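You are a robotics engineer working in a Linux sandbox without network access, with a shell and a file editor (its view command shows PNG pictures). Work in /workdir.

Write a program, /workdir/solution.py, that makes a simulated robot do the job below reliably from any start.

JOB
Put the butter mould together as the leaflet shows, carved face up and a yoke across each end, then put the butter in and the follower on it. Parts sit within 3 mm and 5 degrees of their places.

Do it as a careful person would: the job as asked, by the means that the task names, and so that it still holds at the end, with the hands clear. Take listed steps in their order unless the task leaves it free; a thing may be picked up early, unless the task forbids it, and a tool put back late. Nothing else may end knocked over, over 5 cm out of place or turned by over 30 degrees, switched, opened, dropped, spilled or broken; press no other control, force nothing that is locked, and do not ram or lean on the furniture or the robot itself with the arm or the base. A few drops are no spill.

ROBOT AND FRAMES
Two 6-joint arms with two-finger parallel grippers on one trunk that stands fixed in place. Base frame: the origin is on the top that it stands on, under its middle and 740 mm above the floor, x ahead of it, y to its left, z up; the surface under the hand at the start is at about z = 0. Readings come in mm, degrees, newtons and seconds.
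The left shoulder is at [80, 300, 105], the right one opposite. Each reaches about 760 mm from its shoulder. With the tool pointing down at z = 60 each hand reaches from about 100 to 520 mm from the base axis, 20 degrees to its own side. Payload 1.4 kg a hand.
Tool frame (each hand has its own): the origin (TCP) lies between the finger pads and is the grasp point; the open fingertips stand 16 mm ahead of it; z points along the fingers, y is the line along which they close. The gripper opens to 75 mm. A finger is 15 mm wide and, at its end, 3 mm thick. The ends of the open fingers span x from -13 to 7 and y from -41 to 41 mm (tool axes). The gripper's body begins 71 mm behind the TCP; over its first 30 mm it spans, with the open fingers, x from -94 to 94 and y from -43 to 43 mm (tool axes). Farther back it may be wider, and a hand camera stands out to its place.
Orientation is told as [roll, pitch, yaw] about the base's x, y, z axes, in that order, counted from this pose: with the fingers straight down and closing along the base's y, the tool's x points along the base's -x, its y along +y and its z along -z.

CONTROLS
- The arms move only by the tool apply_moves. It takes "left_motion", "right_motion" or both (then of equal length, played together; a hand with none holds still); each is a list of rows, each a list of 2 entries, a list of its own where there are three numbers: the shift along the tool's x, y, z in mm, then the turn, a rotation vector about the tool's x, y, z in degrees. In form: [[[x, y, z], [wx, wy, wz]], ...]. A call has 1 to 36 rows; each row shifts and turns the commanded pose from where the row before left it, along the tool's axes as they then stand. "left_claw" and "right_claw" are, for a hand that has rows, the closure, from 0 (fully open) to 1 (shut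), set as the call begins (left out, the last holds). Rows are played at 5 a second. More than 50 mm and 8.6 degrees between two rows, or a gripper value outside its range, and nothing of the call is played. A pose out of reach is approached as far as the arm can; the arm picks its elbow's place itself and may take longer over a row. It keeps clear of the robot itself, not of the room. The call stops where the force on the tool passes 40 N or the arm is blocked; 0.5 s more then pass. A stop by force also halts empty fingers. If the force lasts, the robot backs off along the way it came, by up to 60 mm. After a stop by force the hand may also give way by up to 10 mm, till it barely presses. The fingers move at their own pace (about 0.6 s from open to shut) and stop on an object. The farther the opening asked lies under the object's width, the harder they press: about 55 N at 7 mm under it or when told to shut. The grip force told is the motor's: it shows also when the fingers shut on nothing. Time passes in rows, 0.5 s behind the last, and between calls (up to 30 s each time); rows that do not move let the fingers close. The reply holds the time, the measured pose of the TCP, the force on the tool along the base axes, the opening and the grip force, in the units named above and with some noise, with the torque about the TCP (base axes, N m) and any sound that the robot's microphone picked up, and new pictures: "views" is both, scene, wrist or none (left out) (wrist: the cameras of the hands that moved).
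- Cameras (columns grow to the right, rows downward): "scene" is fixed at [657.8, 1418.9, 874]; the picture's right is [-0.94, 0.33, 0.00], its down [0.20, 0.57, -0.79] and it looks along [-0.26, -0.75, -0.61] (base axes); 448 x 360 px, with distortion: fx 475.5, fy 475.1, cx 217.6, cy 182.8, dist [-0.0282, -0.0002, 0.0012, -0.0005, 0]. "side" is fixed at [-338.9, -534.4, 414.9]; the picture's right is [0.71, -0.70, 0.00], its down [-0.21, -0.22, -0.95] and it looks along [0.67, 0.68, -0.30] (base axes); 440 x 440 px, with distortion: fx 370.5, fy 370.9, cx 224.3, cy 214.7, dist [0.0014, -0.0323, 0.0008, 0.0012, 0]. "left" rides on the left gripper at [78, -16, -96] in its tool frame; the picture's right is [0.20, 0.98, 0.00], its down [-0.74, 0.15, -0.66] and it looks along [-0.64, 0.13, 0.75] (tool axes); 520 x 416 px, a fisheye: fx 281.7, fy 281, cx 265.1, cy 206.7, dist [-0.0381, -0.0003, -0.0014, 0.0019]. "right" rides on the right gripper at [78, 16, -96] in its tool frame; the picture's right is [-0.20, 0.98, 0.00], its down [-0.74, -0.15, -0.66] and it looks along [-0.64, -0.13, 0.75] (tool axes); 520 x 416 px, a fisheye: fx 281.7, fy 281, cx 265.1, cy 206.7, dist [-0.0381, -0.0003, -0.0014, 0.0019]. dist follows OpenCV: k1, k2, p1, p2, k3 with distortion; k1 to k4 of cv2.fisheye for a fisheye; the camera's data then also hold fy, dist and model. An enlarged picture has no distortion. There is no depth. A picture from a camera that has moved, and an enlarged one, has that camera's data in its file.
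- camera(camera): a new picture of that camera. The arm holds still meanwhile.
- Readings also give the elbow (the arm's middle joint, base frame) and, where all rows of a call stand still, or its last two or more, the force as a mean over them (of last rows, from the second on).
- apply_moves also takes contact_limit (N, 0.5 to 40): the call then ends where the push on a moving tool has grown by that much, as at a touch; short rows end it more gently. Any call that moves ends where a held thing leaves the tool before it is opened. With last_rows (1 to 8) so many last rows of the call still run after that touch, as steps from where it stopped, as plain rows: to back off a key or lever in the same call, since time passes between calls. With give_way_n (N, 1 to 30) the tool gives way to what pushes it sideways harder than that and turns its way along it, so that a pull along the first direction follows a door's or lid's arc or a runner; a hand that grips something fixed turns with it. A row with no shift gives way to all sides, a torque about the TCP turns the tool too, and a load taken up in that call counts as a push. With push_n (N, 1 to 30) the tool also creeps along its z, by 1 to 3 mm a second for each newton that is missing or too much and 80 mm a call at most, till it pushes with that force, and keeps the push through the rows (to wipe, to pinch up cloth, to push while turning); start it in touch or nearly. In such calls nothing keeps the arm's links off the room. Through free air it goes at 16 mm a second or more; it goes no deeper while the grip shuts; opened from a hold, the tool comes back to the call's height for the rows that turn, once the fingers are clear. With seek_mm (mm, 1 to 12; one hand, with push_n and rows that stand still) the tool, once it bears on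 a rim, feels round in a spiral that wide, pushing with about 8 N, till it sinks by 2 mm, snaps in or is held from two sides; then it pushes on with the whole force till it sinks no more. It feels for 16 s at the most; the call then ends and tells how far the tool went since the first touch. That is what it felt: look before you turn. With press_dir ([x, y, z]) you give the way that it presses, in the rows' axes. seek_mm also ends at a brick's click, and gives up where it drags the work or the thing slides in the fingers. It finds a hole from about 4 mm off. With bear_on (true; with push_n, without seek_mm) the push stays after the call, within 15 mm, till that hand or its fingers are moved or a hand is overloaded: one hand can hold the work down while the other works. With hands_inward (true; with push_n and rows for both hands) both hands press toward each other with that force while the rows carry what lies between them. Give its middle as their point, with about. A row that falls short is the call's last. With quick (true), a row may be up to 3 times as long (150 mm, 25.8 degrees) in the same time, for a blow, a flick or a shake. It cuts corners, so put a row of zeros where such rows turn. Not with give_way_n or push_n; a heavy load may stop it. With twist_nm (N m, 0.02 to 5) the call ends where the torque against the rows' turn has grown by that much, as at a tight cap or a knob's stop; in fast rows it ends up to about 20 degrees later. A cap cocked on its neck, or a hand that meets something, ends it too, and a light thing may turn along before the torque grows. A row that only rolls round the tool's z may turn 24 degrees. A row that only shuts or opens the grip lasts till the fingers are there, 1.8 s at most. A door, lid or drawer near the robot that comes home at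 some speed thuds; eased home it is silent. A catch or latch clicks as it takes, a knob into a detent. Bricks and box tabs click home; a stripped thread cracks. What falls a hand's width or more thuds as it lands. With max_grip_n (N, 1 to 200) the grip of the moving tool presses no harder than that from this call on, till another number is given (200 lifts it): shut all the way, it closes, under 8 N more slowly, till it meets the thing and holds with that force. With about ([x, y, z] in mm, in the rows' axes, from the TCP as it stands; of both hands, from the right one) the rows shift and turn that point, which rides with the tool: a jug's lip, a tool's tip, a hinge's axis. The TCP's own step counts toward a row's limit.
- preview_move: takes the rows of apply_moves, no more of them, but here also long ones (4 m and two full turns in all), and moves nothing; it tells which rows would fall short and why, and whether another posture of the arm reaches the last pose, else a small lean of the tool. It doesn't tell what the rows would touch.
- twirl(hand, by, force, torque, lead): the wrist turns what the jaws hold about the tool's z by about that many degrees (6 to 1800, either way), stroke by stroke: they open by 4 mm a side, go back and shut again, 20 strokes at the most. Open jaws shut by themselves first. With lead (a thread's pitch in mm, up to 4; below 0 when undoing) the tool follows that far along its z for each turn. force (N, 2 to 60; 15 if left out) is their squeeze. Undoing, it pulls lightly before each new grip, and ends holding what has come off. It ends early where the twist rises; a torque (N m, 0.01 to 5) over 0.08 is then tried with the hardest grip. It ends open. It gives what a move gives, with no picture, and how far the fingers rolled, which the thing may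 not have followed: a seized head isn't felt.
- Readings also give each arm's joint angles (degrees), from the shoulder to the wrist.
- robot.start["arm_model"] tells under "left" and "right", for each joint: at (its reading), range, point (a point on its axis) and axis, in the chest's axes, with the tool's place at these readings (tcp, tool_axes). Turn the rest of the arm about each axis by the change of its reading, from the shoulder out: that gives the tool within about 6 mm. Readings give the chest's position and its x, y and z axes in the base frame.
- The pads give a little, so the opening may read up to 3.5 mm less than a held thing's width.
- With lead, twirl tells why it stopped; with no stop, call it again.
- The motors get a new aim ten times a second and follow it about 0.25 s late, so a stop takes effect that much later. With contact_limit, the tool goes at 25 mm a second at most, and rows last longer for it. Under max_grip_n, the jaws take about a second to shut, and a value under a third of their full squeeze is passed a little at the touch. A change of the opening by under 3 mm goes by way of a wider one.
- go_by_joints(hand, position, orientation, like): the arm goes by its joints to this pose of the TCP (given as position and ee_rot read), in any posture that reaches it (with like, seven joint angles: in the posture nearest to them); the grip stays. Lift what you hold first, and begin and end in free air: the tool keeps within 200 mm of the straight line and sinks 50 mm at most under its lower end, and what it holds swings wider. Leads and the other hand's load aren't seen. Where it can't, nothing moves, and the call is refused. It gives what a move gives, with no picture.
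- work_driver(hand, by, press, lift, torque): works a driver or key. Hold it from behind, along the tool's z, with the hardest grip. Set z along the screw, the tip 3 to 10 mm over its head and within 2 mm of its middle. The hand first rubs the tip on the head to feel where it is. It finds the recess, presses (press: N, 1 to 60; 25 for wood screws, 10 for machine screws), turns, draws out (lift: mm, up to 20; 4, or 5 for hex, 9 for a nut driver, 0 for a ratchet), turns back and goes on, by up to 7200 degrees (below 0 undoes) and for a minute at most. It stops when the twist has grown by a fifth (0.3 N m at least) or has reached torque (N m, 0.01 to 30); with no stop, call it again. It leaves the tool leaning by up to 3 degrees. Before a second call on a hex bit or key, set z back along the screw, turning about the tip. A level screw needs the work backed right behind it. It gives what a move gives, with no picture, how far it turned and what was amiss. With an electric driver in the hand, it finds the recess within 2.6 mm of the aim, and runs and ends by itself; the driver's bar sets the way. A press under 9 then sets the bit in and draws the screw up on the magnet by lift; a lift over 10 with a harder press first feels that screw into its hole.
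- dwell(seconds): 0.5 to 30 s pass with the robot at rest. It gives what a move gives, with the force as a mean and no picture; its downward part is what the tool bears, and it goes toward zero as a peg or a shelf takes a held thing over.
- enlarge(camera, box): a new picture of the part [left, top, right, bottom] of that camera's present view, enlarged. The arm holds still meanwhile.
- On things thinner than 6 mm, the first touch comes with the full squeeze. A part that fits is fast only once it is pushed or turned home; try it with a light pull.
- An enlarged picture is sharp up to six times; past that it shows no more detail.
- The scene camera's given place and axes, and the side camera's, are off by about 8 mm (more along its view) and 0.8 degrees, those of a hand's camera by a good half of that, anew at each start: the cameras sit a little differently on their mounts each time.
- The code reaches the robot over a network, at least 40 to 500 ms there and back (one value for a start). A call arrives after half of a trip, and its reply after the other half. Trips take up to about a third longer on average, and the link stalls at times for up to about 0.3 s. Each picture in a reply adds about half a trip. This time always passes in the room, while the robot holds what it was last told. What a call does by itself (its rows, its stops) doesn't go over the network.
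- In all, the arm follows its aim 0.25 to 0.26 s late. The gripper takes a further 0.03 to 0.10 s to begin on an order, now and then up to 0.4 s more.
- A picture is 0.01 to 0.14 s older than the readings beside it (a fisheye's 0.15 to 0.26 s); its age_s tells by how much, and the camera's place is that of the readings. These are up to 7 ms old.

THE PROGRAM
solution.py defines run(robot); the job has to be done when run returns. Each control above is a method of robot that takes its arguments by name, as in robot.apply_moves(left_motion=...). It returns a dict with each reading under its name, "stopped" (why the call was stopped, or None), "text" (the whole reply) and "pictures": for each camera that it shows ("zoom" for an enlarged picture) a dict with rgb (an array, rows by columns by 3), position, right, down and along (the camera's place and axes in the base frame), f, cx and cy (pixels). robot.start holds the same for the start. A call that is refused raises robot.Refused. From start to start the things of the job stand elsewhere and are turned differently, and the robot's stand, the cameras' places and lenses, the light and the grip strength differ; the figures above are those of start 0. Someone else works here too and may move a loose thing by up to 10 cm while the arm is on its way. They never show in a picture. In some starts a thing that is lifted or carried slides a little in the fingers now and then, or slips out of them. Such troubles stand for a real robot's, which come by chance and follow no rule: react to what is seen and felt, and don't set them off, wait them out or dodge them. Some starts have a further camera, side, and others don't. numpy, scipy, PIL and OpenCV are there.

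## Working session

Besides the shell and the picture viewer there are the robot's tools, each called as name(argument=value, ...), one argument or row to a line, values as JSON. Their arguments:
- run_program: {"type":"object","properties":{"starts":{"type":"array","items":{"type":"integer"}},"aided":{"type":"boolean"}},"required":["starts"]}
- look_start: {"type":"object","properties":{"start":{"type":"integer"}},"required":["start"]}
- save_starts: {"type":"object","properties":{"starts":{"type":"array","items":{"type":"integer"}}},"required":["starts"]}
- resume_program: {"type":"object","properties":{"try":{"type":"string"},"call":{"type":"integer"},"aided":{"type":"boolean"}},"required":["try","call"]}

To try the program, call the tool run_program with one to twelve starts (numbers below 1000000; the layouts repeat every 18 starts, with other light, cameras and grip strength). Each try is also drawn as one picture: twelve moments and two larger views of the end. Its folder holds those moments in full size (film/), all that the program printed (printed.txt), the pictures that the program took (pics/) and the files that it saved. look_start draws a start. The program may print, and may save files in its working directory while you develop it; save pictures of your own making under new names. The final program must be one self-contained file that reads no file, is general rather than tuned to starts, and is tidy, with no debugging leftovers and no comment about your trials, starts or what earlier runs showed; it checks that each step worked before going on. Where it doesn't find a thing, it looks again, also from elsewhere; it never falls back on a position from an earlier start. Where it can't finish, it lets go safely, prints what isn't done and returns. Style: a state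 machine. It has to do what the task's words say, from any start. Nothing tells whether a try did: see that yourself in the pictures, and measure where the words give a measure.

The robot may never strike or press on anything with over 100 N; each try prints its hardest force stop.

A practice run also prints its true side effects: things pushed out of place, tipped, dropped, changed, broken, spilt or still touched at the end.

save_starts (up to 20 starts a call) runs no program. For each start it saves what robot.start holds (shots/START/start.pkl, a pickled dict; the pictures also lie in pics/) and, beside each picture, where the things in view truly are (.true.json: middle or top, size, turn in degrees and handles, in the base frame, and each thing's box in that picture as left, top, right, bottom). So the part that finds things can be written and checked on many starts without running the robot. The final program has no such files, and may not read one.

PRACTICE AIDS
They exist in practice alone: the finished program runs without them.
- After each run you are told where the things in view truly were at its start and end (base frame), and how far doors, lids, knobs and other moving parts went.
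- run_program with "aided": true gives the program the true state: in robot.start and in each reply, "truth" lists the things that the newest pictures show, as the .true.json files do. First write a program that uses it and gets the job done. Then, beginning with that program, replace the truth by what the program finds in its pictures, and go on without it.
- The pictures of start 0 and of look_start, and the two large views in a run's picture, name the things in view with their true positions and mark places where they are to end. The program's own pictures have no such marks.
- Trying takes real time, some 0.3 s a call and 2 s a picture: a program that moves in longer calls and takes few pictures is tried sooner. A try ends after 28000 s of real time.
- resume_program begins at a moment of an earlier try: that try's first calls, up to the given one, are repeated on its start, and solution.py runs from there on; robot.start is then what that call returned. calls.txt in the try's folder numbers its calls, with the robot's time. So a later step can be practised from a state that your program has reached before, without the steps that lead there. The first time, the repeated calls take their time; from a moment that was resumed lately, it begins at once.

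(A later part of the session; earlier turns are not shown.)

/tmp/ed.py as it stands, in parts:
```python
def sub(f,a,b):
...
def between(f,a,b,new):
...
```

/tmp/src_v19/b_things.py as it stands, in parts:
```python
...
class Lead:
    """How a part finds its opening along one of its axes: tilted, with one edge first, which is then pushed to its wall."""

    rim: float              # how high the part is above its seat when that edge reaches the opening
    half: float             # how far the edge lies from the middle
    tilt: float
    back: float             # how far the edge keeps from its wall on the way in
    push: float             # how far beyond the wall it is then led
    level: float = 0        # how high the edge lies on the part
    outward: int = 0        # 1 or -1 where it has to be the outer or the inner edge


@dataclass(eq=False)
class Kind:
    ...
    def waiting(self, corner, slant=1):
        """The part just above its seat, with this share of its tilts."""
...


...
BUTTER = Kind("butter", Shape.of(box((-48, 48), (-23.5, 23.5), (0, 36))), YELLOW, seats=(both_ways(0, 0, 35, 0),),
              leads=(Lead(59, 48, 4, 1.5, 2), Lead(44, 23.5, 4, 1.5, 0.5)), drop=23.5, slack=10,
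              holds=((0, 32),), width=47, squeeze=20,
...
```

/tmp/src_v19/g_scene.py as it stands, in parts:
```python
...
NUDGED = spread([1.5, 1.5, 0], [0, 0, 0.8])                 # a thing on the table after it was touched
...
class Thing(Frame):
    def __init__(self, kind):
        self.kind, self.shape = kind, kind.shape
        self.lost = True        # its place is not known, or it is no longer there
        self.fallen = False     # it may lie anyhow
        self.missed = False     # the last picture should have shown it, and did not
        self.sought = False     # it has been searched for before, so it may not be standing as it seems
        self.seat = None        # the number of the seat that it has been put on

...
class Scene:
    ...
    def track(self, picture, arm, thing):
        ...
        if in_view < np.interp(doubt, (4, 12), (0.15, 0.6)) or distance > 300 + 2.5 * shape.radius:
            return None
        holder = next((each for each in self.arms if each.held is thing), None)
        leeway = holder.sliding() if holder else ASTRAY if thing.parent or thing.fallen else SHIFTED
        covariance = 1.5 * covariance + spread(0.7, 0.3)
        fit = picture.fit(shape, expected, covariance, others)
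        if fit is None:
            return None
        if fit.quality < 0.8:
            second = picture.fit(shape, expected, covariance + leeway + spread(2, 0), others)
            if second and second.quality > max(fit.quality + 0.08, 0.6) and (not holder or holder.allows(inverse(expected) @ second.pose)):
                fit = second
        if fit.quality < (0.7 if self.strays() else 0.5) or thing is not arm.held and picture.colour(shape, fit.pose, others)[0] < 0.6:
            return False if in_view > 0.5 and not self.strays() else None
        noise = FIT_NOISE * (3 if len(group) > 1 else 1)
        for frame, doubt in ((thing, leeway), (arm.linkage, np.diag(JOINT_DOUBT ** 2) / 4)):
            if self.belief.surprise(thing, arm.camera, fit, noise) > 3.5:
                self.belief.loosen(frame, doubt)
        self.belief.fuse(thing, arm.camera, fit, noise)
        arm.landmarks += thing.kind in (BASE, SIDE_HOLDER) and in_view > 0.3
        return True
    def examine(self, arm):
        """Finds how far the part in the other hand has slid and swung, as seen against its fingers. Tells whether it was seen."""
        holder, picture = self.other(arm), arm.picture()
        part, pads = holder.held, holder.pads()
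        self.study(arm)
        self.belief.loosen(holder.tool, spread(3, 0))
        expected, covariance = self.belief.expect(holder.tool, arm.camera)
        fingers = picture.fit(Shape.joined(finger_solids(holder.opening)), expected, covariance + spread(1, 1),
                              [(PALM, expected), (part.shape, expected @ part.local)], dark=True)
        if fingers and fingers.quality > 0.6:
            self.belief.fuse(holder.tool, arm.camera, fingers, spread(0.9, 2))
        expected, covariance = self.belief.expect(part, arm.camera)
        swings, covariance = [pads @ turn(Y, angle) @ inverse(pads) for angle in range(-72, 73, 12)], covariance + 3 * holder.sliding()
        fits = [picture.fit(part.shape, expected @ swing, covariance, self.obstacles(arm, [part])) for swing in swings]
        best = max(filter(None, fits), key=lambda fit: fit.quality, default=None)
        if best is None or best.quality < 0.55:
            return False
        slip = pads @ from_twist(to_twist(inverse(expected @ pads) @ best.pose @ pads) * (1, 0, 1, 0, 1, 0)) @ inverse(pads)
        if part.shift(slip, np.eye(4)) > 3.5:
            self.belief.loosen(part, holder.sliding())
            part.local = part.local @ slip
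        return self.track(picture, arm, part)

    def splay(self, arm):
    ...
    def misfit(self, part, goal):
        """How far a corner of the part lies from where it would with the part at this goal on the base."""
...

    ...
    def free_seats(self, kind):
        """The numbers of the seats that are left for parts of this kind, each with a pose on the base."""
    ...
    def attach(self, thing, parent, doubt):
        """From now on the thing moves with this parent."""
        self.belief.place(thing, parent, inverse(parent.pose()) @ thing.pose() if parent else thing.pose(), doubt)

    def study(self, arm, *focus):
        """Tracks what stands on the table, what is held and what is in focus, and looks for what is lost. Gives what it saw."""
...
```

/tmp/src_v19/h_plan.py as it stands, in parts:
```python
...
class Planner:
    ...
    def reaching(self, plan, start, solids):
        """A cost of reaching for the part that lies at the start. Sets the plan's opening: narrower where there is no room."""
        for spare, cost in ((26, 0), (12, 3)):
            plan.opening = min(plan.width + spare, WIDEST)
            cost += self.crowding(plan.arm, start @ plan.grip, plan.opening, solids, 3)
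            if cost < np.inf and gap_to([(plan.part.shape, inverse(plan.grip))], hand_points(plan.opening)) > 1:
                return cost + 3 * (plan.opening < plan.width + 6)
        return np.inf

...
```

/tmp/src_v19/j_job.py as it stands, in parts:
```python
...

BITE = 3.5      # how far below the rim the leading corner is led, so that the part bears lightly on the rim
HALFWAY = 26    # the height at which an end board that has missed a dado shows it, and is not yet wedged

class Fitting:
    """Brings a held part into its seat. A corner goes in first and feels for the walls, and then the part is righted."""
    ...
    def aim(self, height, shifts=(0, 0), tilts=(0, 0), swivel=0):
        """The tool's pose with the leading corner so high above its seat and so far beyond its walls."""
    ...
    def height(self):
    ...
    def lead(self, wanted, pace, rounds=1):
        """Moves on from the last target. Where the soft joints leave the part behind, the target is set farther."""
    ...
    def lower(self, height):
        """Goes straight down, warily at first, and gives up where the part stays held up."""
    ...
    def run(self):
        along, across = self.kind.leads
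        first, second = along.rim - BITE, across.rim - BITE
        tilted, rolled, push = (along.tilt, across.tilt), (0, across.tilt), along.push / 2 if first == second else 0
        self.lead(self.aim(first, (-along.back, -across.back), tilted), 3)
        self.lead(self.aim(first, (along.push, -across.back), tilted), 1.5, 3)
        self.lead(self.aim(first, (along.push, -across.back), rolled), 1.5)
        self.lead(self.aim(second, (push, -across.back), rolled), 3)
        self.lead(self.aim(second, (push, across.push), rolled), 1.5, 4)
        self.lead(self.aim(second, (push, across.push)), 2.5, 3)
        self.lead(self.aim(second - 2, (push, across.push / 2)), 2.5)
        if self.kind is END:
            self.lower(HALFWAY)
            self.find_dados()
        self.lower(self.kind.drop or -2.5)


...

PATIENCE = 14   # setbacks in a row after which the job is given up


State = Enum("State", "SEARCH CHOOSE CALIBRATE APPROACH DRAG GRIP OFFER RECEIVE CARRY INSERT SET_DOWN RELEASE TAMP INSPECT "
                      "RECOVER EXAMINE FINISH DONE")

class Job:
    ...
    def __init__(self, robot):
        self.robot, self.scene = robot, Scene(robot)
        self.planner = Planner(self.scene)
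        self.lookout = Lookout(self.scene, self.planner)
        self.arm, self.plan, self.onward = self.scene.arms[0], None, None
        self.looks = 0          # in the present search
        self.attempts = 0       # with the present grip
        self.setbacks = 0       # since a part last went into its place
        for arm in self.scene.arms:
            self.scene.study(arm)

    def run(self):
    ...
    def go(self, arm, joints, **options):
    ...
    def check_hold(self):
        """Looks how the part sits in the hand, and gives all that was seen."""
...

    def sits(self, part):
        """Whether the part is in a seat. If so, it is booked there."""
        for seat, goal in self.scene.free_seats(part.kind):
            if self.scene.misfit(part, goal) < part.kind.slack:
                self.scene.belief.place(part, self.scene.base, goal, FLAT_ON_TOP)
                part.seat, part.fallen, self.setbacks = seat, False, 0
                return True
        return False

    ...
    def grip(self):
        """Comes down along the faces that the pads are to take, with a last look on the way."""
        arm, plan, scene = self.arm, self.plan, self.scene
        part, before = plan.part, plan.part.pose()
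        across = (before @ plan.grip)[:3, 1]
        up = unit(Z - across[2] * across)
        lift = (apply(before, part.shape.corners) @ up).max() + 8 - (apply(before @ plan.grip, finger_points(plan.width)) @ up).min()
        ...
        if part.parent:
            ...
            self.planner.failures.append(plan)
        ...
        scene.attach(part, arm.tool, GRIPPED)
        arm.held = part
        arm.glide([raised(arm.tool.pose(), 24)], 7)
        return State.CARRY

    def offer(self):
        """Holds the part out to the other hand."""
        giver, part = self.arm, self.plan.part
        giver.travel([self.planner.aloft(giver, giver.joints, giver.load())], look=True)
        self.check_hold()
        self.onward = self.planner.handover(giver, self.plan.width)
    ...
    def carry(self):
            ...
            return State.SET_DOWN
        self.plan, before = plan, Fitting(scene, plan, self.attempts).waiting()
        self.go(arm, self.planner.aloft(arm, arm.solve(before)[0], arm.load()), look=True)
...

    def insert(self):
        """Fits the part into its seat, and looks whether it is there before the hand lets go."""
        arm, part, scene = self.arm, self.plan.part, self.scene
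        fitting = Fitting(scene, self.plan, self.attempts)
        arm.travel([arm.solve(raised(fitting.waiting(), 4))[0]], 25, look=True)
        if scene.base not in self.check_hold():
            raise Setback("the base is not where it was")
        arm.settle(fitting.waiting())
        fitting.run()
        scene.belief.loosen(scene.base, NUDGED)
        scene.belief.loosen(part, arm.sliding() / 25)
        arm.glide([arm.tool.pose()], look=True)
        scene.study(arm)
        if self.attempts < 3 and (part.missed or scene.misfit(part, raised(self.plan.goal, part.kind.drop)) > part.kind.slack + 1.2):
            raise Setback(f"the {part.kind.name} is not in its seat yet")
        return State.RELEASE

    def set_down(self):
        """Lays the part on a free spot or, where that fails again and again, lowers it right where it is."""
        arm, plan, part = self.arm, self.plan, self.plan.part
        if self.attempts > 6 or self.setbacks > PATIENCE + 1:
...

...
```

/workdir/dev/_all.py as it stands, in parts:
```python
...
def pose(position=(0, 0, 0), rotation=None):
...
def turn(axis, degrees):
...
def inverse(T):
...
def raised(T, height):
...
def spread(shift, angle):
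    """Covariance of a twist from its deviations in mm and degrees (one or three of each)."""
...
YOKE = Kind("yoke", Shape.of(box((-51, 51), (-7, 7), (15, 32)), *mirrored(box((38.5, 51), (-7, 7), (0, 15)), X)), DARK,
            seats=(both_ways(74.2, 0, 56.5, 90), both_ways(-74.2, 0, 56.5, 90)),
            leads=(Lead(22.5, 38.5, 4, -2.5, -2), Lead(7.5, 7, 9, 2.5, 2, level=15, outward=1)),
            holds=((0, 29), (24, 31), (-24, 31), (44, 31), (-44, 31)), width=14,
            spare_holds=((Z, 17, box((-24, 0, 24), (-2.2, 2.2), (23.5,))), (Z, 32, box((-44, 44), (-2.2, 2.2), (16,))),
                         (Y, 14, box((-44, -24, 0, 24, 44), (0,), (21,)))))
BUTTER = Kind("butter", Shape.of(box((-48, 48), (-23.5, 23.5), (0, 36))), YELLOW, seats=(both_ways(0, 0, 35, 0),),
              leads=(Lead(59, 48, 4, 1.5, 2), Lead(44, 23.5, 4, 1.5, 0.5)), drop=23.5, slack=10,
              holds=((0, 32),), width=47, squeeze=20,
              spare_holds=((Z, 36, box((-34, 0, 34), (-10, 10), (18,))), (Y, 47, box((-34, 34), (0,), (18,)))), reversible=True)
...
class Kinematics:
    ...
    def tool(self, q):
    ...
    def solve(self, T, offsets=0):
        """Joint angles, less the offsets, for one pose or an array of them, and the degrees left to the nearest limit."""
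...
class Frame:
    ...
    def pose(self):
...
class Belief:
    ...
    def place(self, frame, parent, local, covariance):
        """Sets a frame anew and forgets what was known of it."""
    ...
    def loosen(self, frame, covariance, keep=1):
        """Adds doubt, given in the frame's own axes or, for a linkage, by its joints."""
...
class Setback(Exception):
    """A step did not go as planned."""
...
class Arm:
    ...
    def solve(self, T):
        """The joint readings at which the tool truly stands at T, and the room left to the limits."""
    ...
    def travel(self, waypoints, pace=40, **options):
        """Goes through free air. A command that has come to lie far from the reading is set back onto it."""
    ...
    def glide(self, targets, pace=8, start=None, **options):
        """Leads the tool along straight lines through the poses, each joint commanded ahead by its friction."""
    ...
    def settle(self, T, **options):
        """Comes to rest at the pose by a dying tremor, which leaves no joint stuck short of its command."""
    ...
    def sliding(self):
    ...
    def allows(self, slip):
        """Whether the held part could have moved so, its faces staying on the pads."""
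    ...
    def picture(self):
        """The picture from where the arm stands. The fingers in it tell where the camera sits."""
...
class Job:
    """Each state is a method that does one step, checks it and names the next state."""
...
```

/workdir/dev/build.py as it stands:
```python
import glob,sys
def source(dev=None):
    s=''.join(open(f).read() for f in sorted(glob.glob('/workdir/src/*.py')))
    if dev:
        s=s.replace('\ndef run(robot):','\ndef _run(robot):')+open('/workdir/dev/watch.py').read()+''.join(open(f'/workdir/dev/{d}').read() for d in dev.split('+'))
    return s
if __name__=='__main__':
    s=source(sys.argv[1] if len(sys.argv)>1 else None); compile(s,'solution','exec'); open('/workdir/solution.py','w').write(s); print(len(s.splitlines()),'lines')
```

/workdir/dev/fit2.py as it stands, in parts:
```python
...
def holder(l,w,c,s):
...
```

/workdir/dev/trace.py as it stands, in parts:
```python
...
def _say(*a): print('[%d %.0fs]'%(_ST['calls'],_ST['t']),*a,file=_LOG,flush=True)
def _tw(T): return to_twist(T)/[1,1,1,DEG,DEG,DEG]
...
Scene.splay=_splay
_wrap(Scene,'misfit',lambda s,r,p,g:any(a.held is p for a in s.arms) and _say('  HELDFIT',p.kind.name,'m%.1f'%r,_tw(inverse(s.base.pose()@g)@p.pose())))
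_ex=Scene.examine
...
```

```bash
cd /workdir; python3 - <<'E'
exec(open('/tmp/ed.py').read())
# deeper bite for the butter
sub('src/b_things.py',"""    outward: int = 0        # 1 or -1 where it has to be the outer or the inner edge
""","""    outward: int = 0        # 1 or -1 where it has to be the outer or the inner edge
    bite: float = 3.5       # how far below the rim the edge is led
""")
sub('src/b_things.py',"leads=(Lead(59, 48, 4, 1.5, 2), Lead(44, 23.5, 4, 1.5, 0.5))","leads=(Lead(59, 48, 8, 3, 1.3, bite=8), Lead(44, 23.5, 4, 1.5, 0.5))")
sub('src/j_job.py',"BITE = 3.5      # how far below the rim the leading corner is led, so that the part bears lightly on the rim\n","")
sub('src/j_job.py',"along.rim - BITE, across.rim - BITE","along.rim - along.bite, across.rim - across.bite")
# guards on second fits
sub('src/g_scene.py',"""        self.seat = None        # the number""","""        self.vouched = False    # how it sits in the hand is known better than that hand's camera can tell
        self.seat = None        # the number""")
sub('src/g_scene.py',"""        if fit.quality < 0.8:
            second = picture.fit(shape, expected, covariance + leeway + spread(2, 0), others)
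            if second and second.quality > max(fit.quality + 0.08, 0.6) and (not holder or holder.allows(inverse(expected) @ second.pose)):
                fit = second
""","""        if fit.quality < (0.55 if holder and thing.vouched else 0.8):
            second = picture.fit(shape, expected, covariance + leeway + spread(2, 0), others)
            if second and second.quality > max(fit.quality + 0.08, 0.6):
                sunk = arm.camera.pose()[2] @ (expected - second.pose)[:, 3] > 5 and thing.parent is not self.base and not thing.fallen
                if holder.allows(inverse(expected) @ second.pose) if holder else not sunk:
                    fit = second
""")
sub('src/g_scene.py',"""            part.local = part.local @ slip
        return self.track""","""            part.local = part.local @ slip
        part.vouched = True
        return self.track""")
sub('src/g_scene.py',"""        \"\"\"From now on the thing moves with this parent.\"\"\"
""","""        \"\"\"From now on the thing moves with this parent.\"\"\"
        thing.vouched = False
""")
# ease a cocked part
sub('src/j_job.py',"CARRY INSERT SET_DOWN RELEASE TAMP INSPECT \"\n                      \"RECOVER","CARRY INSERT EASE SET_DOWN RELEASE TAMP \"\n                      \"INSPECT RECOVER")
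sub('src/j_job.py',"""        self.setbacks = 0       # since a part last went into its place
""","""        self.setbacks = 0       # since a part last went into its place
        self.eased = None       # the part that was last gripped, if it was to be righted in its seat
""")
sub('src/j_job.py',"""        arm.held = part
        arm.glide([raised(arm.tool.pose(), 24)], 7)
        return State.CARRY
""","""        arm.held = part
        seat, goal = min(scene.free_seats(part.kind), key=lambda place: scene.misfit(part, place[1]))
        self.eased = part if part is not self.eased and plan.seat is not None and scene.misfit(part, goal) < COCKED else None
        if self.eased:
            plan.seat, plan.goal = seat, goal
            return State.EASE
        arm.glide([raised(arm.tool.pose(), 24)], 7)
        return State.CARRY
""")
sub('src/j_job.py',"PATIENCE = 14   # setbacks in a row after which the job is given up\n","PATIENCE = 14   # setbacks in a row after which the job is given up\nCOCKED = 10     # how far off the corners of a part may be that is in its seat, but not home\n")
between('src/j_job.py',"    def insert(self):","    def set_down(self):",'''    def insert(self):
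        """Fits the part into its seat."""
        arm, fitting = self.arm, Fitting(self.scene, self.plan, self.setbacks)
        arm.travel([arm.solve(raised(fitting.waiting(), 4))[0]], 25, look=True)
        if self.scene.base not in self.check_hold():
            raise Setback("the base is not where it was")
        arm.settle(fitting.waiting())
        fitting.run()
        self.check_seat()
        return State.RELEASE

    def ease(self):
        """A part that is cocked in its seat is righted there, since pulling it out could take its neighbours along."""
        fitting = Fitting(self.scene, self.plan)
        fitting.lead(fitting.aim(max(fitting.height(), 1)), 1.5, 2)
        fitting.lower(self.plan.part.kind.drop or -2.5)
        self.check_seat()
        return State.RELEASE

''')
sub('src/j_job.py','''    def sits(self, part):''','''    def check_seat(self):
        """Looks whether the part is in its seat before the hand lets go."""
        arm, part, scene = self.arm, self.arm.held, self.scene
        scene.belief.loosen(scene.base, NUDGED)
        scene.belief.loosen(part, arm.sliding() / 25)
        part.vouched = True
        arm.glide([arm.tool.pose()], look=True)
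        scene.study(arm)
        if self.attempts < 3 and (part.missed or scene.misfit(part, raised(self.plan.goal, part.kind.drop)) > part.kind.slack + 1.2):
            raise Setback(f"the {part.kind.name} is not in its seat yet")

    def sits(self, part):''')
s=open('src/j_job.py').read(); assert s.count("plan, self.attempts).waiting()")==2
open('src/j_job.py','w').write(s.replace("plan, self.attempts).waiting()","plan, self.setbacks).waiting()"))
sub('dev/trace.py',"any(a.held is p for a in s.arms) and _say","any(a.held is p for a in s.arms) and r<30 and _say")
E
cat dev/miss.py; cat dev/fake.py; sed -n 1,40p dev/scen.py
```

```text
# ---- misplaces the first attempt at some parts on purpose
_seat0=Fitting.seat; _ins0=Job.insert; _ERR={}; _MR=[]
def _insert(self):
    if not _MR: _MR.append(np.random.default_rng(int(self.robot.start['pictures']['left']['rgb'].sum())))
    part,R=self.plan.part,_MR[0]; _ERR['now']=np.eye(4)
    if part not in _ERR:
        _ERR[part]=1; s=R.choice((-1,1),3)
        if part.kind is END: _ERR['now']=flat(R.uniform(1,3)*s[0],0,0,R.uniform(2.5,6)*s[1])
        if part.kind is BUTTER: _ERR['now']=flat(R.uniform(2.5,5)*s[0],0,0,0)
        if part.kind is YOKE and R.random()<.5: _ERR['now']=flat(0,R.uniform(0,3)*s[0],0,R.uniform(2,4)*s[1])
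        _say('  MISS',_tw(_ERR['now']))
    try: return _ins0(self)
    finally: _ERR['now']=np.eye(4)
Job.insert=_insert
Fitting.seat=lambda self:_seat0(self)@_ERR.get('now',np.eye(4))

# ---- falsifies the believed hold, to try the look from the side
_hold0=Job.check_hold; _exam0=Job.examine; _FK={}; _FR=[]
def _hold(self):
    r=_hold0(self); part=self.arm.held
    if not _FR: _FR.append(np.random.default_rng(1+int(self.robot.start['pictures']['left']['rgb'].sum())))
    R=_FR[0]
    if part not in _FK and self.plan.seat is not None:
        _FK[part]=None
        if R.random()<.4:
            _FK[part]=part.local.copy(); p=self.arm.pads(); e=np.r_[R.uniform(-7,7),0,R.uniform(-4,10),0,R.uniform(-40,40)*DEG*(part.kind is not SIDE or .4),0]
            part.local=part.local@p@from_twist(e)@inverse(p); _say('  FALSIFIED',part.kind.name,e/[1,1,1,DEG,DEG,DEG]); raise Setback('falsified')
    return r
def _exam(self):
    part=self.arm.held; r=_exam0(self)
    if _FK.get(part) is not None:
        _say('  RESIDUAL',part.kind.name,_tw(inverse(_FK[part])@part.local),'corner %.1f'%np.linalg.norm(apply(_FK[part]-part.local,part.shape.corners),axis=1).max())
        if np.linalg.norm(apply(_FK[part]-part.local,part.shape.corners),axis=1).max()>6: part.local=_FK[part]
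        _FK[part]=None; self.attempts-=1
    return r
Job.check_hold=_hold; Job.examine=_exam

# ---- lets parts go on purpose: TESTS gives the chance and the share of tipped drops for each kind
TESTS={'print block':(.3,0),'side board':(.3,0),'end board':(.6,0),'yoke':(.7,0),'butter':(.7,0),'follower':(.7,0)}; UPTO=9; ONCE=True
del LEAFLET_ORDER[UPTO:]
_carry=Job.carry; _seen=set(); _R=None
def _dropping(self):
    global _R
    arm,part,scene=self.plan.arm,self.plan.part,self.scene
    if _R is None: _R=np.random.default_rng(int(self.robot.start['pictures']['left']['rgb'].sum()))
    key=part.kind if ONCE else part; chance,tipped=TESTS.get(part.kind.name,(0,0))
    if key in _seen or self.plan.seat is None: return _carry(self)
    _seen.add(key)
    if _R.random()>=chance: return _carry(self)
    self.use(arm)
    if _R.random()<tipped:
        spot=next(self.planner.free_spots(part)); n=20000; load=arm.load()
        parts=poses_from(Rotation.random(n,random_state=1).as_matrix(),np.zeros(3),spot[:3,3]+_R.uniform((-30,-30,110),(30,30,200),(n,3)))
        tools=parts@inverse(part.local); q,room=arm.solve(tools); low=(tools[:,2,:3]@load[::7].T+tools[:,2,3:]).min(1)
        for i in np.argsort(np.maximum(parts[:,2,2],-.6)+2*np.abs(tools[:,2,1])+9*(tools[:,2,2]>-.1)+low/300+9*(room<5)+9*(low<112))[:30]:
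            way=self.planner.body_gap(arm,q[i],load)>15 and scene.table.gap(apply(tools[i],load))>10 and self.planner.way(arm,q[i],load)
            if way: break
        arm.travel(way); _say('DROP tipped',part.kind.name,part.pose()[:3,3],'%.0f'%tilt_of(part.pose())); arm.play([arm.command]*3,opening=75)
        raise Setback('let go on purpose')
    way=self.planner.way(arm,self.planner.aloft(arm,arm.solve(Fitting(scene,self.plan).waiting())[0],arm.load()),arm.load())
    poses=arm.steps([arm.kinematics.solve(arm.command)[0],*way],40); k=min(len(poses)-1,int(_R.integers(4,len(poses)+1)))
    arm.play(poses[:k]); _say('DROP',part.kind.name,part.pose()[:3,3]); arm.play(poses[k:k+3],opening=min(75,part.kind.width+12))
    raise Setback('let go on purpose')
Job.carry=_dropping
_gr=Planner.grips
def _grips(kind):
    G,C=_gr(kind)
    if kind not in _seen and TESTS.get(kind.name,(0,0))[1]==1: C=C+12*(np.abs(G[:,2,2])>.8)
    return G,C
Planner.grips=staticmethod(_grips)
_ff2=Scene.find_fallen
def _few(self,part):
    if len(self.snapshots)>6: raise KeyboardInterrupt
    return _ff2(self,part)
Scene.find_fallen=_few
_ch=Job.choose
```

```bash
cd /workdir; cat > dev/cock.py <<'E'

# ---- lets parts go cocked, and denies that they sit until they have been eased once
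_rel0=Job.release; _sits1=Job.sits; _ease0=Job.ease; _CK={}; _CR=[]
def _release(self):
    part,arm=self.plan.part,self.arm
    if not _CR: _CR.append(np.random.default_rng(2+int(self.robot.start['pictures']['left']['rgb'].sum())))
    R=_CR[0]
    if part not in _CK and self.plan.seat is not None and part.kind is not BUTTER:
        _CK[part]=part.kind is YOKE or R.random()<.45
        if _CK[part] and part.kind is YOKE:
            e=pose((0,0,15)); T=part.pose()@pose((0,0,R.uniform(3,6)))@e@turn(X,R.choice((-1,1))*R.uniform(8,12))@turn(Z,R.uniform(-1.5,1.5))@inverse(e)
            arm.glide([T@inverse(part.local)],2); _say('  COCKED')
    return _rel0(self)
def _sits2(self,part):
    if _CK.get(part):
        _say('denied',part.kind.name,min((_tw(inverse(self.scene.base.pose()@g)@part.pose()) for _,g in self.scene.free_seats(part.kind)),key=np.linalg.norm)); return False
    return _sits1(self,part)
def _ease(self):
    _CK[self.plan.part]=False; return _ease0(self)
_grip0=Job.grip
def _grip(self):
    r=_grip0(self)
    if r is State.CARRY and _CK.get(self.plan.part): _CK[self.plan.part]=False
    return r
Job.release=_release; Job.sits=_sits2; Job.ease=_ease; Job.grip=_grip
E
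python3 dev/build.py trace.py+cock.py; cd dev; timeout 550 python3 mock2.py 7 | grep -v "gap\|view ok" | uniq -c | tail -30; grep -c EASE trace.txt
```

```text
2521 lines
      6 insert: the side board is not in its seat yet
      6 insert: the end board is not in its seat yet
      2 insert: the follower is not in its seat yet
      1 The mould is together, with the butter and the follower in it.
      1 real 19 s cpu 19 s calls 600 pics 4
      1 7 sim time 1259 pics 123
grep: trace.txt: No such file or directory
```

run_program(
  starts=[414,415,416],
  aided=true,
)

```text
start 414: the program ran to its end; ended at 719 s after 350 calls; force stops 0; side effects: none; picture: runs/026_start414/film.png
truly, at the start (base frame, mm): mould base middle [360.0, 342.0, 11.0], turned 41.0 degrees; carved print block middle [60.0, 544.0, 10.0], turned -54.0 degrees; side board middle [429.0, 602.0, 42.0], turned -77.0 degrees; end board middle [195.0, 97.0, 44.0], turned -78.0 degrees; dark yoke middle [472.0, 84.0, 16.0], turned 28.0 degrees; side board middle [367.0, 588.0, 42.0], turned 103.0 degrees; end board middle [182.0, 156.0, 44.0], turned -78.0 degrees; dark yoke middle [371.0, 162.0, 16.0], turned 62.0 degrees; block of cold butter middle [154.0, -6.0, 18.0], turned -11.0 degrees; follower with a knob middle [350.0, 807.0, 21.0], turned 77.0 degrees; leaflet middle [670.0, 227.0, 133.0], turned -84.0 degrees; end board holder middle [189.0, 126.0, 11.0], turned -78.0 degrees; side board holder middle [398.0, 595.0, 11.0], turned -77.0 degrees; marble slab middle [315.0, 5.0, 5.0], turned -90.0 degrees; dairy salt jar middle [745.0, -285.0, 55.0], turned -82.0 degrees; chives jar middle [733.0, -185.0, 55.0], turned -102.0 degrees
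truly, at the end (base frame, mm): mould base middle [362.0, 337.0, 11.0], turned 44.0 degrees; carved print block middle [362.0, 337.0, 25.0], turned -136.0 degrees; side board middle [384.0, 315.0, 45.0], turned -136.0 degrees; end board middle [322.0, 299.0, 58.0], turned -136.0 degrees; dark yoke middle [416.0, 388.0, 72.0], turned 44.0 degrees; side board middle [341.0, 360.0, 45.0], turned 44.0 degrees; end board middle [402.0, 376.0, 58.0], turned -136.0 degrees; dark yoke middle [309.0, 286.0, 72.0], turned 44.0 degrees; block of cold butter middle [361.0, 338.0, 52.0], turned 44.0 degrees; follower with a knob middle [363.0, 338.0, 91.0], turned 44.0 degrees; side board holder middle [400.0, 595.0, 11.0], turned -77.0 degrees
insert: the end board is not in its seat yet
inspect: the yoke does not sit in its place
inspect: the yoke does not sit in its place
The mould is together, with the butter and the follower in it.
real 1301 s cpu 98 s calls 351 pics 100

start 415: the program ran to its end; ended at 1020 s after 807 calls; force stops 0; side effects: none; picture: runs/026_start415/film.png
truly, at the start (base frame, mm): mould base middle [401.0, 169.0, 11.0], turned -40.0 degrees; carved print block middle [250.0, 466.0, 10.0], turned 16.0 degrees; side board middle [486.0, 426.0, 42.0], turned -68.0 degrees; end board middle [291.0, -55.0, 44.0], turned -130.0 degrees; dark yoke middle [422.0, -204.0, 16.0], turned -157.0 degrees; side board middle [427.0, 402.0, 42.0], turned 112.0 degrees; end board middle [329.0, -9.0, 44.0], turned -130.0 degrees; dark yoke middle [445.0, -62.0, 16.0], turned 105.0 degrees; block of cold butter middle [143.0, -172.0, 18.0], turned 20.0 degrees; follower with a knob middle [187.0, 242.0, 21.0], turned 6.0 degrees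; side board holder middle [456.0, 414.0, 11.0], turned -68.0 degrees; marble slab middle [315.0, -195.0, 5.0], turned -90.0 degrees; end board holder middle [310.0, -32.0, 11.0], turned -130.0 degrees; leaflet middle [688.0, 138.0, 133.0], turned -86.0 degrees; chives jar middle [733.0, -385.0, 55.0], turned -102.0 degrees; dairy salt jar middle [745.0, -485.0, 55.0], turned -82.0 degrees
truly, at the end (base frame, mm): mould base middle [412.0, 163.0, 11.0], turned -38.0 degrees; carved print block middle [412.0, 163.0, 25.0], turned -38.0 degrees; side board middle [393.0, 138.0, 45.0], turned 142.0 degrees; end board middle [368.0, 196.0, 58.0], turned -37.0 degrees; dark yoke middle [470.0, 118.0, 72.0], turned -38.0 degrees; side board middle [431.0, 188.0, 45.0], turned -38.0 degrees; end board middle [455.0, 129.0, 58.0], turned -37.0 degrees; dark yoke middle [353.0, 208.0, 72.0], turned 142.0 degrees; block of cold butter middle [413.0, 163.0, 52.0], turned 143.0 degrees; follower with a knob middle [412.0, 162.0, 91.0], turned 142.0 degrees; side board holder middle [458.0, 415.0, 11.0], turned -68.0 degrees
inspect: the end board does not sit in its place
inspect: the yoke does not sit in its place
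inspect: the yoke does not sit in its place
choose: there is no way to take the yoke to its place
choose: there is no way to take the yoke to its place
The mould is together, with the butter and the follower in it.
real 1742 s cpu 133 s calls 808 pics 104

start 416: the program ran to its end; ended at 945 s after 775 calls; force stops 0; side effects: none; picture: runs/026_start416/film.png
truly, at the start (base frame, mm): mould base middle [318.0, 41.0, 11.0], turned 107.0 degrees; carved print block middle [178.0, 243.0, 10.0], turned -14.0 degrees; side board middle [439.0, 311.0, 42.0], turned -65.0 degrees; end board middle [232.0, -195.0, 44.0], turned -102.0 degrees; dark yoke middle [354.0, -155.0, 16.0], turned 6.0 degrees; side board middle [381.0, 284.0, 42.0], turned 115.0 degrees; end board middle [244.0, -136.0, 44.0], turned -102.0 degrees; dark yoke middle [451.0, 133.0, 16.0], turned 178.0 degrees; block of cold butter middle [452.0, -158.0, 18.0], turned 10.0 degrees; follower with a knob middle [396.0, 496.0, 21.0], turned 11.0 degrees; side board holder middle [410.0, 297.0, 11.0], turned -65.0 degrees; marble slab middle [315.0, -295.0, 5.0], turned -90.0 degrees; end board holder middle [238.0, -166.0, 11.0], turned -102.0 degrees; leaflet middle [658.0, 10.0, 133.0], turned -87.0 degrees; chives jar middle [733.0, -485.0, 55.0], turned -102.0 degrees
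truly, at the end (base frame, mm): mould base middle [316.0, 42.0, 11.0], turned 107.0 degrees; carved print block middle [316.0, 42.0, 25.0], turned -73.0 degrees; side board middle [345.0, 51.0, 45.0], turned -73.0 degrees; end board middle [332.0, -11.0, 58.0], turned -73.0 degrees; dark yoke middle [337.0, -29.0, 72.0], turned -73.0 degrees; side board middle [286.0, 33.0, 45.0], turned 107.0 degrees; end board middle [300.0, 94.0, 58.0], turned -73.0 degrees; dark yoke middle [295.0, 113.0, 72.0], turned -73.0 degrees; block of cold butter middle [315.0, 43.0, 52.0], turned 106.0 degrees; follower with a knob middle [316.0, 41.0, 91.0], turned -73.0 degrees; marble slab middle [315.0, -295.0, 5.0], turned -90.0 degrees; side board holder middle [410.0, 297.0, 11.0], turned -65.0 degrees
inspect: the end board does not sit in its place
inspect: the yoke does not sit in its place
inspect: the yoke does not sit in its place
choose: there is no way to take the yoke to its place
choose: there is no way to take the yoke to its place
The mould is together, with the butter and the follower in it.
real 1680 s cpu 134 s calls 776 pics 100
```

```bash
cd /workdir; for s in 414 415 416; do echo "--- $s"; grep -n "denied\|== EASE\|!! \|plan yoke\|plan end\|COCKED\|EXAMINED" runs/026_start$s/trace.txt | cut -d: -f2- | cut -c1-120 | awk '!/denied/ || !(prev ~ /denied/) {print} {prev=$0}'; done; grep -A8 "== EASE" runs/026_start41*/trace.txt | grep "want\|HELD" | cut -d- -f2- | cut -c1-130 | head -40
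```

```text
--- 414
[100 203s] plan end board left x 0 lean 14 seat 1 cost 0.6 [194.8  94.4   8.1]
[139 278s] plan end board left x 0 lean 21 seat 0 cost 1.2 [184.4 150.4   8.2]
[172 334s] !! Setback the end board is not in its seat yet
[175 353s]   EXAMINED False change [-0. -0. -0.  0.  0. -0.] dist 295 facing -0.99
[176 358s]   EXAMINED True change [ 0.6  0.1 -0.  -0.  -0.  -0.1] dist 304 facing -0.93
[206 417s] plan yoke left x 0 lean 7 seat 1 cost 1.8 [372.6 161.2  -0. ]
[228 460s]   COCKED
[232 471s] denied yoke [-0.4 -0.2 -0.2 -0.2 -0.6 -0.2]
[235 482s] plan yoke left x -44 lean 35 seat 1 cost 8.1 [309.9 293.7  56.3]
[240 498s] == EASE yoke
[248 511s] plan yoke left x 0 lean 28 seat 0 cost 3.6 [474.6  82.6  -0.1]
[268 551s]   COCKED
[272 559s] denied yoke [-0.   0.  -0.3  1.8  0.4  0.9]
[275 571s] plan yoke left x -44 lean 35 seat 0 cost 8.3 [414.8 388.3  56.5]
[280 588s] == EASE yoke
--- 415
[88 224s] plan end board left x 0 lean 14 seat 1 cost 0.7 [288.6 -54.3   8. ]
[126 315s] plan end board left x 0 lean 35 seat 0 cost 4.8 [327.3  -8.    8.1]
[157 381s] denied end board [ 0.5 -0.2  0.8  0.1  0.  -0.2]
[160 395s] plan end board right x 0 lean 42 seat 0 cost 3.9 [442.3 132.5  22. ]
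[168 426s] == EASE end board
[176 442s] plan yoke left x 0 lean 21 seat 1 cost 4.5 [444.3 -61.   -0.1]
[200 507s]   COCKED
[204 517s] denied yoke [-0.8 -0.6 -0.8 -0.  -0.1  0.2]
[207 529s] plan yoke left x -44 lean 35 seat 1 cost 8.2 [352.6 210.6  55.7]
[212 547s] == EASE yoke
[219 562s] plan yoke right x 44 lean 35 seat 0 cost 6.4 [ 421.1 -205.4   -0.1]
[242 616s]   COCKED
[246 626s] denied yoke [-0.2  0.2 -0.5  0.5 -0.1  0.7]
[527 762s] !! Setback there is no way to take the yoke to its place
[529 766s] denied yoke [-0.2  0.5 -1.   0.9 -0.3  0.7]
[725 851s] !! Setback there is no way to take the yoke to its place
[727 855s] denied yoke [-0.3  0.7 -0.2  0.9  0.   0.7]
[727 855s] plan yoke left x -44 lean 42 seat 0 cost 15.3 [470.8 119.4  56.1]
[732 870s] == EASE yoke
--- 416
[97 198s] plan end board right x 0 lean 14 seat 0 cost 0.4 [ 224.6 -198.     8.1]
[134 276s] plan end board left x 0 lean 21 seat 1 cost 1.1 [ 245.2 -139.3    8.2]
[171 351s] denied end board [-0.3  2.5  1.6  2.  -0.3  2.1]
[174 364s] plan end board left x 0 lean 7 seat 1 cost 0.4 [299.9  97.4  22.9]
[179 378s] == EASE end board
[187 393s] plan yoke left x 0 lean 0 seat 1 cost 1.6 [451.  132.9  -0.6]
[211 447s]   COCKED
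[215 457s] denied yoke [ 0.2 -0.3 -0.4  0.7  0.2  0.4]
[232 469s] plan yoke right x -44 lean 28 seat 0 cost 7.2 [293.3 108.7  56.9]
[238 497s] == EASE yoke
[245 511s] plan yoke right x 0 lean 14 seat 0 cost 2.1 [ 355.1 -157.6   -0.4]
[267 561s]   COCKED
[271 570s] denied yoke [-0.2 -0.7 -1.   0.6 -0.2 -0.6]
[502 679s] !! Setback there is no way to take the yoke to its place
[504 682s] denied yoke [-0.3 -0.6 -0.8  0.3  0.1 -0.1]
[507 682s] plan yoke left x -44 lean 42 seat 0 cost 9.4 [336.8 -30.8  55.8]
[513 696s] denied yoke [-0.3 -0.6 -0.8 -0.  -0.1 -0.2]
[702 780s] !! Setback there is no way to take the yoke to its place
[704 783s] denied yoke [ 0.1 -0.3 -0.2 -0.3 -0.  -0.1]
[706 783s] plan yoke right x 44 lean 28 seat 0 cost 7.2 [336.6 -30.8  56.4]
[712 804s] == EASE yoke
[241 499s]    glide want [ 0. -0.  1.] got [-1.1 -0.2  2.5] [ 0.3  0.4 -0.1] F [ 0.  -1.1  0.2]
[242 500s]    glide want [0.9 0.1 1. ] got [ 0.1 -0.3  2.6] [ 0.   0.4 -0.2] F [-1.6 -0.   0.3]
[243 501s]    glide want [ 0.4  0.  -2.5] got [-1.1  0.6 -2. ] [-0.3  0.5 -0.5] F [ 0.6 -0.1  8. ]
[244 502s]    glide want [-1.1  0.6 -2. ] got [-1.3  0.5 -1.9] [-0.2  0.5 -0.5] F [0.7 1.4 3.9]
[244 502s]   HELDFIT yoke m1.7 [-1.1 -0.1 -1.  -0.4  0.2 -0.5]
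[281 588s]    glide want [0. 0. 1.] got [-0.8 -0.5  1.1] [0.  0.3 0.1] F [ 0.7 -1.9 -0.2]
[282 590s]    glide want [ 0.   0.  -2.5] got [-1.7 -0.7 -1.9] [ 0.2  0.6 -0.3] F [ 0.6 -0.   7.1]
[283 591s]    glide want [-1.7 -0.7 -1.9] got [-1.8 -0.6 -2.2] [ 0.1  0.9 -0.3] F [0.7 1.2 7. ]
[283 591s]   HELDFIT yoke m1.4 [ 1.   0.3 -0.1 -0.5 -0.1  0.6]
[169 428s]    glide want [ 0. -0.  1.] got [-1.3 -1.7  1. ] [0.3 0.3 0. ] F [-1.4 -0.1  1.2]
[170 429s]    glide want [1.1 1.3 1. ] got [-1.1  0.4  1.3] [0.1 0.5 0.1] F [-3.7 -0.3  1.3]
[171 430s]    glide want [ 1.   0.5 -2.5] got [-1.5 -0.6 -0.4] [ 0.   0.5 -0.1] F [0.5 0.2 7.7]
[172 432s]    glide want [-1.5 -0.6 -0.4] got [-2.  -0.4 -0. ] [ 0.1  0.6 -0. ] F [2.  0.1 0.5]
[172 432s]   HELDFIT end board m2.5 [ 2.2 -1.   0.4 -0.1 -0.6  0.1]
[213 548s]    glide want [ 0. -0.  1.] got [-0.5  0.   1.8] [-0.  -0.  -0.1] F [-0.  -1.9  0.5]
[214 549s]    glide want [ 0.  -0.  -2.5] got [-0.6  0.3 -1.2] [-0.1 -0.  -0.3] F [0.8 0.7 9. ]
[215 551s]    glide want [-0.6  0.3 -1.2] got [-0.8  0.2 -1.3] [-0.   0.1 -0.4] F [0.  2.  5.7]
[215 551s]   HELDFIT yoke m2.9 [ 1.6 -0.3 -1.4 -2.5 -0.  -0.4]
[733 871s]    glide want [ 0. -0.  1.] got [-0.2 -0.1  2.5] [ 0.   0.  -0.1] F [-0.6  1.7  0.4]
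[734 872s]    glide want [ 0.  -0.  -2.5] got [-0.2 -0.2 -0.1] [ 0.1  0.  -0.3] F [-0.6  2.2  3.6]
[735 874s]    glide want [-0.2 -0.2 -0.1] got [-0.2 -0.1  0.2] [ 0.2  0.  -0.4] F [-1.  -1.9 -1.4]
[735 874s]   HELDFIT yoke m2.1 [-1.7 -0.5 -0.4 -0.9  0.2 -0.6]
[180 378s]    glide want [ 0. -0.  1.] got [-1.   0.5  0.5] [0.  0.2 0.1] F [ 0.6  1.  -1.6]
[181 380s]    glide want [ 0.8 -0.4  1. ] got [ 0.7 -0.1  0.8] [-0.1 -0.  -0.4] F [0.1 1.2 0.2]
[182 381s]    glide want [ 0.4 -0.2 -2.5] got [ 0.2  0.3 -0.5] [ 0.   0.1 -0.2] F [-0.4 -0.3 13.9]
[183 382s]    glide want [ 0.2  0.3 -0.5] got [ 0.3 -0.1 -0.1] [ 0.1  0.1 -0.3] F [-0.2  0.6  7.6]
[183 382s]   HELDFIT end board m1.8 [ 1.4 -0.3  0.8 -0.3 -0.4  0.4]
[239 498s]    glide want [0. 0. 1.] got [-0.1 -0.5 -0.4] [-0.2  0.   0.2] F [-3.1  2.   3.7]
[240 499s]    glide want [ 0.   0.  -2.5] got [-0.6 -0.1 -2. ] [-0.2  0.3  0.1] F [-2.5  0.9  5.9]
[241 501s]    glide want [-0.6 -0.1 -2. ] got [-0.7  0.  -2.5] [-0.3  0.5  0. ] F [-1.7  1.5  5.5]
[241 501s]   HELDFIT yoke m2.1 [ 1.3 -0.6 -1.1  0.   0.2  0.1]
[713 806s]    glide want [0. 0. 1.] got [-0.4  0.1  0.8] [ 0.  -0.   0.2] F [-1.4 -0.6  0.2]
[714 807s]    glide want [ 0.   0.  -2.5] got [-1.2 -0.3 -1.3] [0.1 0.4 0.4] F [0.8 0.6 7.9]
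[715 808s]    glide want [-1.2 -0.3 -1.3] got [-1.5 -0.4 -1.1] [0.1 0.4 0.4] F [ 0.9 -0.2  2.2]
[715 808s]   HELDFIT yoke m1.2 [-1.1 -0.1 -0.4  0.2 -0.   0.2]
```

```bash
cd /workdir; grep -B9 "not in its seat yet" runs/026_start414/trace.txt | cut -c1-170; grep -A4 "EXAMINED True" runs/026_start414/trace.txt | cut -c1-150; grep -h -A8 "settle want" runs/026_start41*/trace.txt | grep -A8 "settle want \[-3. *-1.5 68" | cut -c1-120 | head -28; grep -h "HELDFIT butter" runs/026*/trace.txt
```

```text
[167 327s]   track end board True s0.4 q0.78 [ 0.  -0.2 -0.  -0.2  0.  -0.3] q0.78 [ 0.  -0.2 -0.  -0.3  0.  -0.4]
[167 327s]   SPLAY 1.4 q0.96 [-0.2  0.1 -0.1 -1.3  0.1  0.1] q0.90 [ 0.2  0.6 -0.2 -0.2 -0.1 -0. ]
[168 329s]    glide want [ 1.3 -0.4 22.8] got [-1.6  0.1 22.6] [-0.2  0.8 -0.1] F [ 0.4 -0.6 -0.7]
[169 331s]    glide want [ 1.3 -0.3 14.4] got [-1.4  0.1 15.6] [-0.3  0.7 -0. ] F [1.2 0.3 1.3]
[170 332s]    glide want [ 1.2 -0.2  5.9] got [-0.5  0.2  7.4] [-0.3  0.5  0.1] F [ 1.8  0.1 -0.4]
[171 333s]    glide want [ 0.6 -0.1 -2.5] got [-0.1  0.5 -1.5] [-0.4  0.3  0. ] F [1.3 1.1 3.6]
[172 334s]    glide want [-0.1  0.5 -1.5] got [-0.3  0.5 -1.2] [-0.3  0.4  0.1] F [ 1.2 -0.7  2.1]
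[172 334s]   track base False s0.0 q0.49 [-0.3 -0.   0.2 -0.1 -0.1  0.1] q0.55 [-0.3 -0.   0.2 -0.1 -0.1  0.1]
[172 334s]   track end board False s0.0 q0.29 [ 2.  -0.3  1.  -0.1 -1.4 -0. ] q0.28 [-4.2  0.2  5.  -0.1  4.1 -0.4]
[172 334s] !! Setback the end board is not in its seat yet
[176 358s]   EXAMINED True change [ 0.6  0.1 -0.  -0.  -0.  -0.1] dist 304 facing -0.93
[177 364s] == SEARCH 
[178 367s]   track end board True s0.8 q0.58 [-0.5 -0.4 -0.1 -0.3  0.1  0.4]
[178 367s]   found base [362.1 338.7   0. ] 42 tilt 0
[178 367s] == SEARCH 
[299 626s]    settle want [-3.  -1.5 68. ] got [-2.4  0.6 67.3] [ 3.9  7.8 -0.4] F [ 0.2 -1.2 -0.4]
[300 628s]    glide want [-3.  -1.5 51. ] got [-4.1 -2.7 51.2] [ 4.   8.1 -0.4] F [ 0.2  1.  -0.7]
[301 629s]    glide want [ 2.2 -0.4 51. ] got [-1.1 -2.7 49.5] [4.  8.8 0.2] F [-1.1 -0.8 -1.5]
[302 630s]    glide want [ 4.1  0.2 51. ] got [-0.8 -2.5 49.3] [4.2 9.3 0.1] F [-2.9 -1.2 -0.8]
[303 632s]    glide want [ 5.8  0.7 51. ] got [-0.7 -2.2 49.7] [4.3 9.5 0.2] F [-2.6 -0.9 -0.2]
[304 634s]    glide want [ 7.4  0.9 51. ] got [ 1.8 -1.6 49.4] [4.1 1.4 0.3] F [ 0.3  1.  -2.1]
[305 636s]    glide want [ 6.1  0.9 40.5] got [ 1.2 -1.9 38.8] [4.4 1.  0.1] F [-0.8  0.2 -0.8]
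[306 637s]    glide want [ 5.1  3.1 40.5] got [ 0.8 -1.4 38.8] [4.7 0.8 0.2] F [ 0.1 -0.5 -1.2]
[307 638s]    glide want [ 4.6  4.4 40.5] got [ 0.7  1.1 38.6] [4.7 0.8 0.2] F [-1.5 -2.4 -0.2]
--
[751 914s]    settle want [-3.  -1.5 68. ] got [-0.6 -2.1 66. ] [3.8 7.5 0.5] F [ 0.7  0.4 -2.7]
[752 916s]    glide want [-3.  -1.5 51. ] got [-1.7 -0.7 50.8] [4.  7.7 0.3] F [-2.3 -0.4 -0.9]
[753 918s]    glide want [ 0.3 -2.1 51. ] got [-0.7 -2.8 50.7] [4.2 8.4 0.5] F [-2.  -0.4 -1.7]
[754 919s]    glide want [ 1.7 -1.  51. ] got [-0.6 -1.5 51.1] [4.2 8.5 0.2] F [-2.8 -0.8 -1.2]
[755 920s]    glide want [ 3.2 -1.  51. ] got [-0.  -2.8 50.9] [4.3 8.9 0.4] F [-3.1 -0.4 -1.4]
[756 923s]    glide want [ 4.1  0.1 51. ] got [ 1.2 -1.  51.9] [4.2 0.6 0.2] F [ 1.   0.7 -2.2]
[757 925s]    glide want [ 2.8  0.1 40.5] got [ 1.7 -0.6 41.3] [4.3 0.2 0.2] F [ 0.   0.3 -1.6]
[758 926s]    glide want [ 1.3  1.5 40.5] got [-1.9 -0.3 41.9] [4.5 0.4 0.1] F [ 1.5 -0.8 -1.7]
[759 928s]    glide want [ 2.8  2.1 40.5] got [ 0.4  1.  41.3] [ 4.5  0.2 -0. ] F [-2.1 -0.6 -1.9]
--
[727 843s]    settle want [-3.  -1.5 68. ] got [-2.7  0.4 67.2] [ 3.6  7.7 -0.4] F [-0.6 -1.1 -1.4]
[728 845s]    glide want [-3.  -1.5 51. ] got [-2.2 -1.8 51.4] [ 3.7  7.8 -0.4] F [-1.4 -1.8 -0.8]
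[729 847s]    glide want [ 0.6 -1.2 51. ] got [-0.2 -2.9 50.8] [4.1 8.3 0. ] F [-2.3 -2.3  0.1]
[730 848s]    glide want [ 1.9 -0.2 51. ] got [-0.2 -3.  50.4] [4.2 8.6 0.1] F [-0.2  0.3 -1.7]
[731 849s]    glide want [ 3.1  0.7 51. ] got [ 0.3 -2.8 50.7] [4.2 8.7 0.1] F [-2.1 -3.  -0.7]
[732 852s]    glide want [ 4.   1.5 51. ] got [ 1.5 -0.3 52.5] [4.2 0.6 0.2] F [ 0.5  2.2 -2.3]
[733 854s]    glide want [ 2.5  0.4 40.5] got [ 1.4 -1.6 42.1] [4.1 0.3 0.1] F [-0.3 -0.1 -1. ]
[734 855s]    glide want [ 1.4  2.4 40.5] got [ 0.8 -0.1 40.9] [4.3 0.  0. ] F [-1.1 -2.  -1.6]
[316 648s]   HELDFIT butter m3.8 [-2.8  1.1  0.1 -0.4  2.3  0.2]
[767 938s]   HELDFIT butter m2.1 [ 1.3  0.2 -0.5  0.1 -1.1  0.1]
[741 864s]   HELDFIT butter m5.7 [ 3.2 -2.2  1.9 -0.4 -2.7  0.4]
```

```bash
cd /workdir; python3 - <<'E'
exec(open('/tmp/ed.py').read())
sub('src/h_plan.py',"for spare, cost in ((26, 0), (12, 3)):","for spare, least, cost in ((26, 3, 0), (12, 3, 3), (9, 1.2, 12)):")
sub('src/h_plan.py',"plan.opening, solids, 3)\n            if cost < np.inf and","plan.opening, solids, least)\n            if cost < np.inf and")
E
cd dev; timeout 200 python3 show.py 026_start414 167,172 01; grep -h "track base" ../runs/02[56]*/trace.txt | sed 's/.* s[0-9.]* q\([0-9.]*\) .*/\1/' | awk '{b=int($1*10); h[b]++} END {for (i=0;i<=10;i++) printf "%d:%d ", i, h[i]; print ""}'
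```

```text
0:0 1:0 2:1 3:3 4:5 5:4 6:16 7:139 8:306 9:60 10:0 
```

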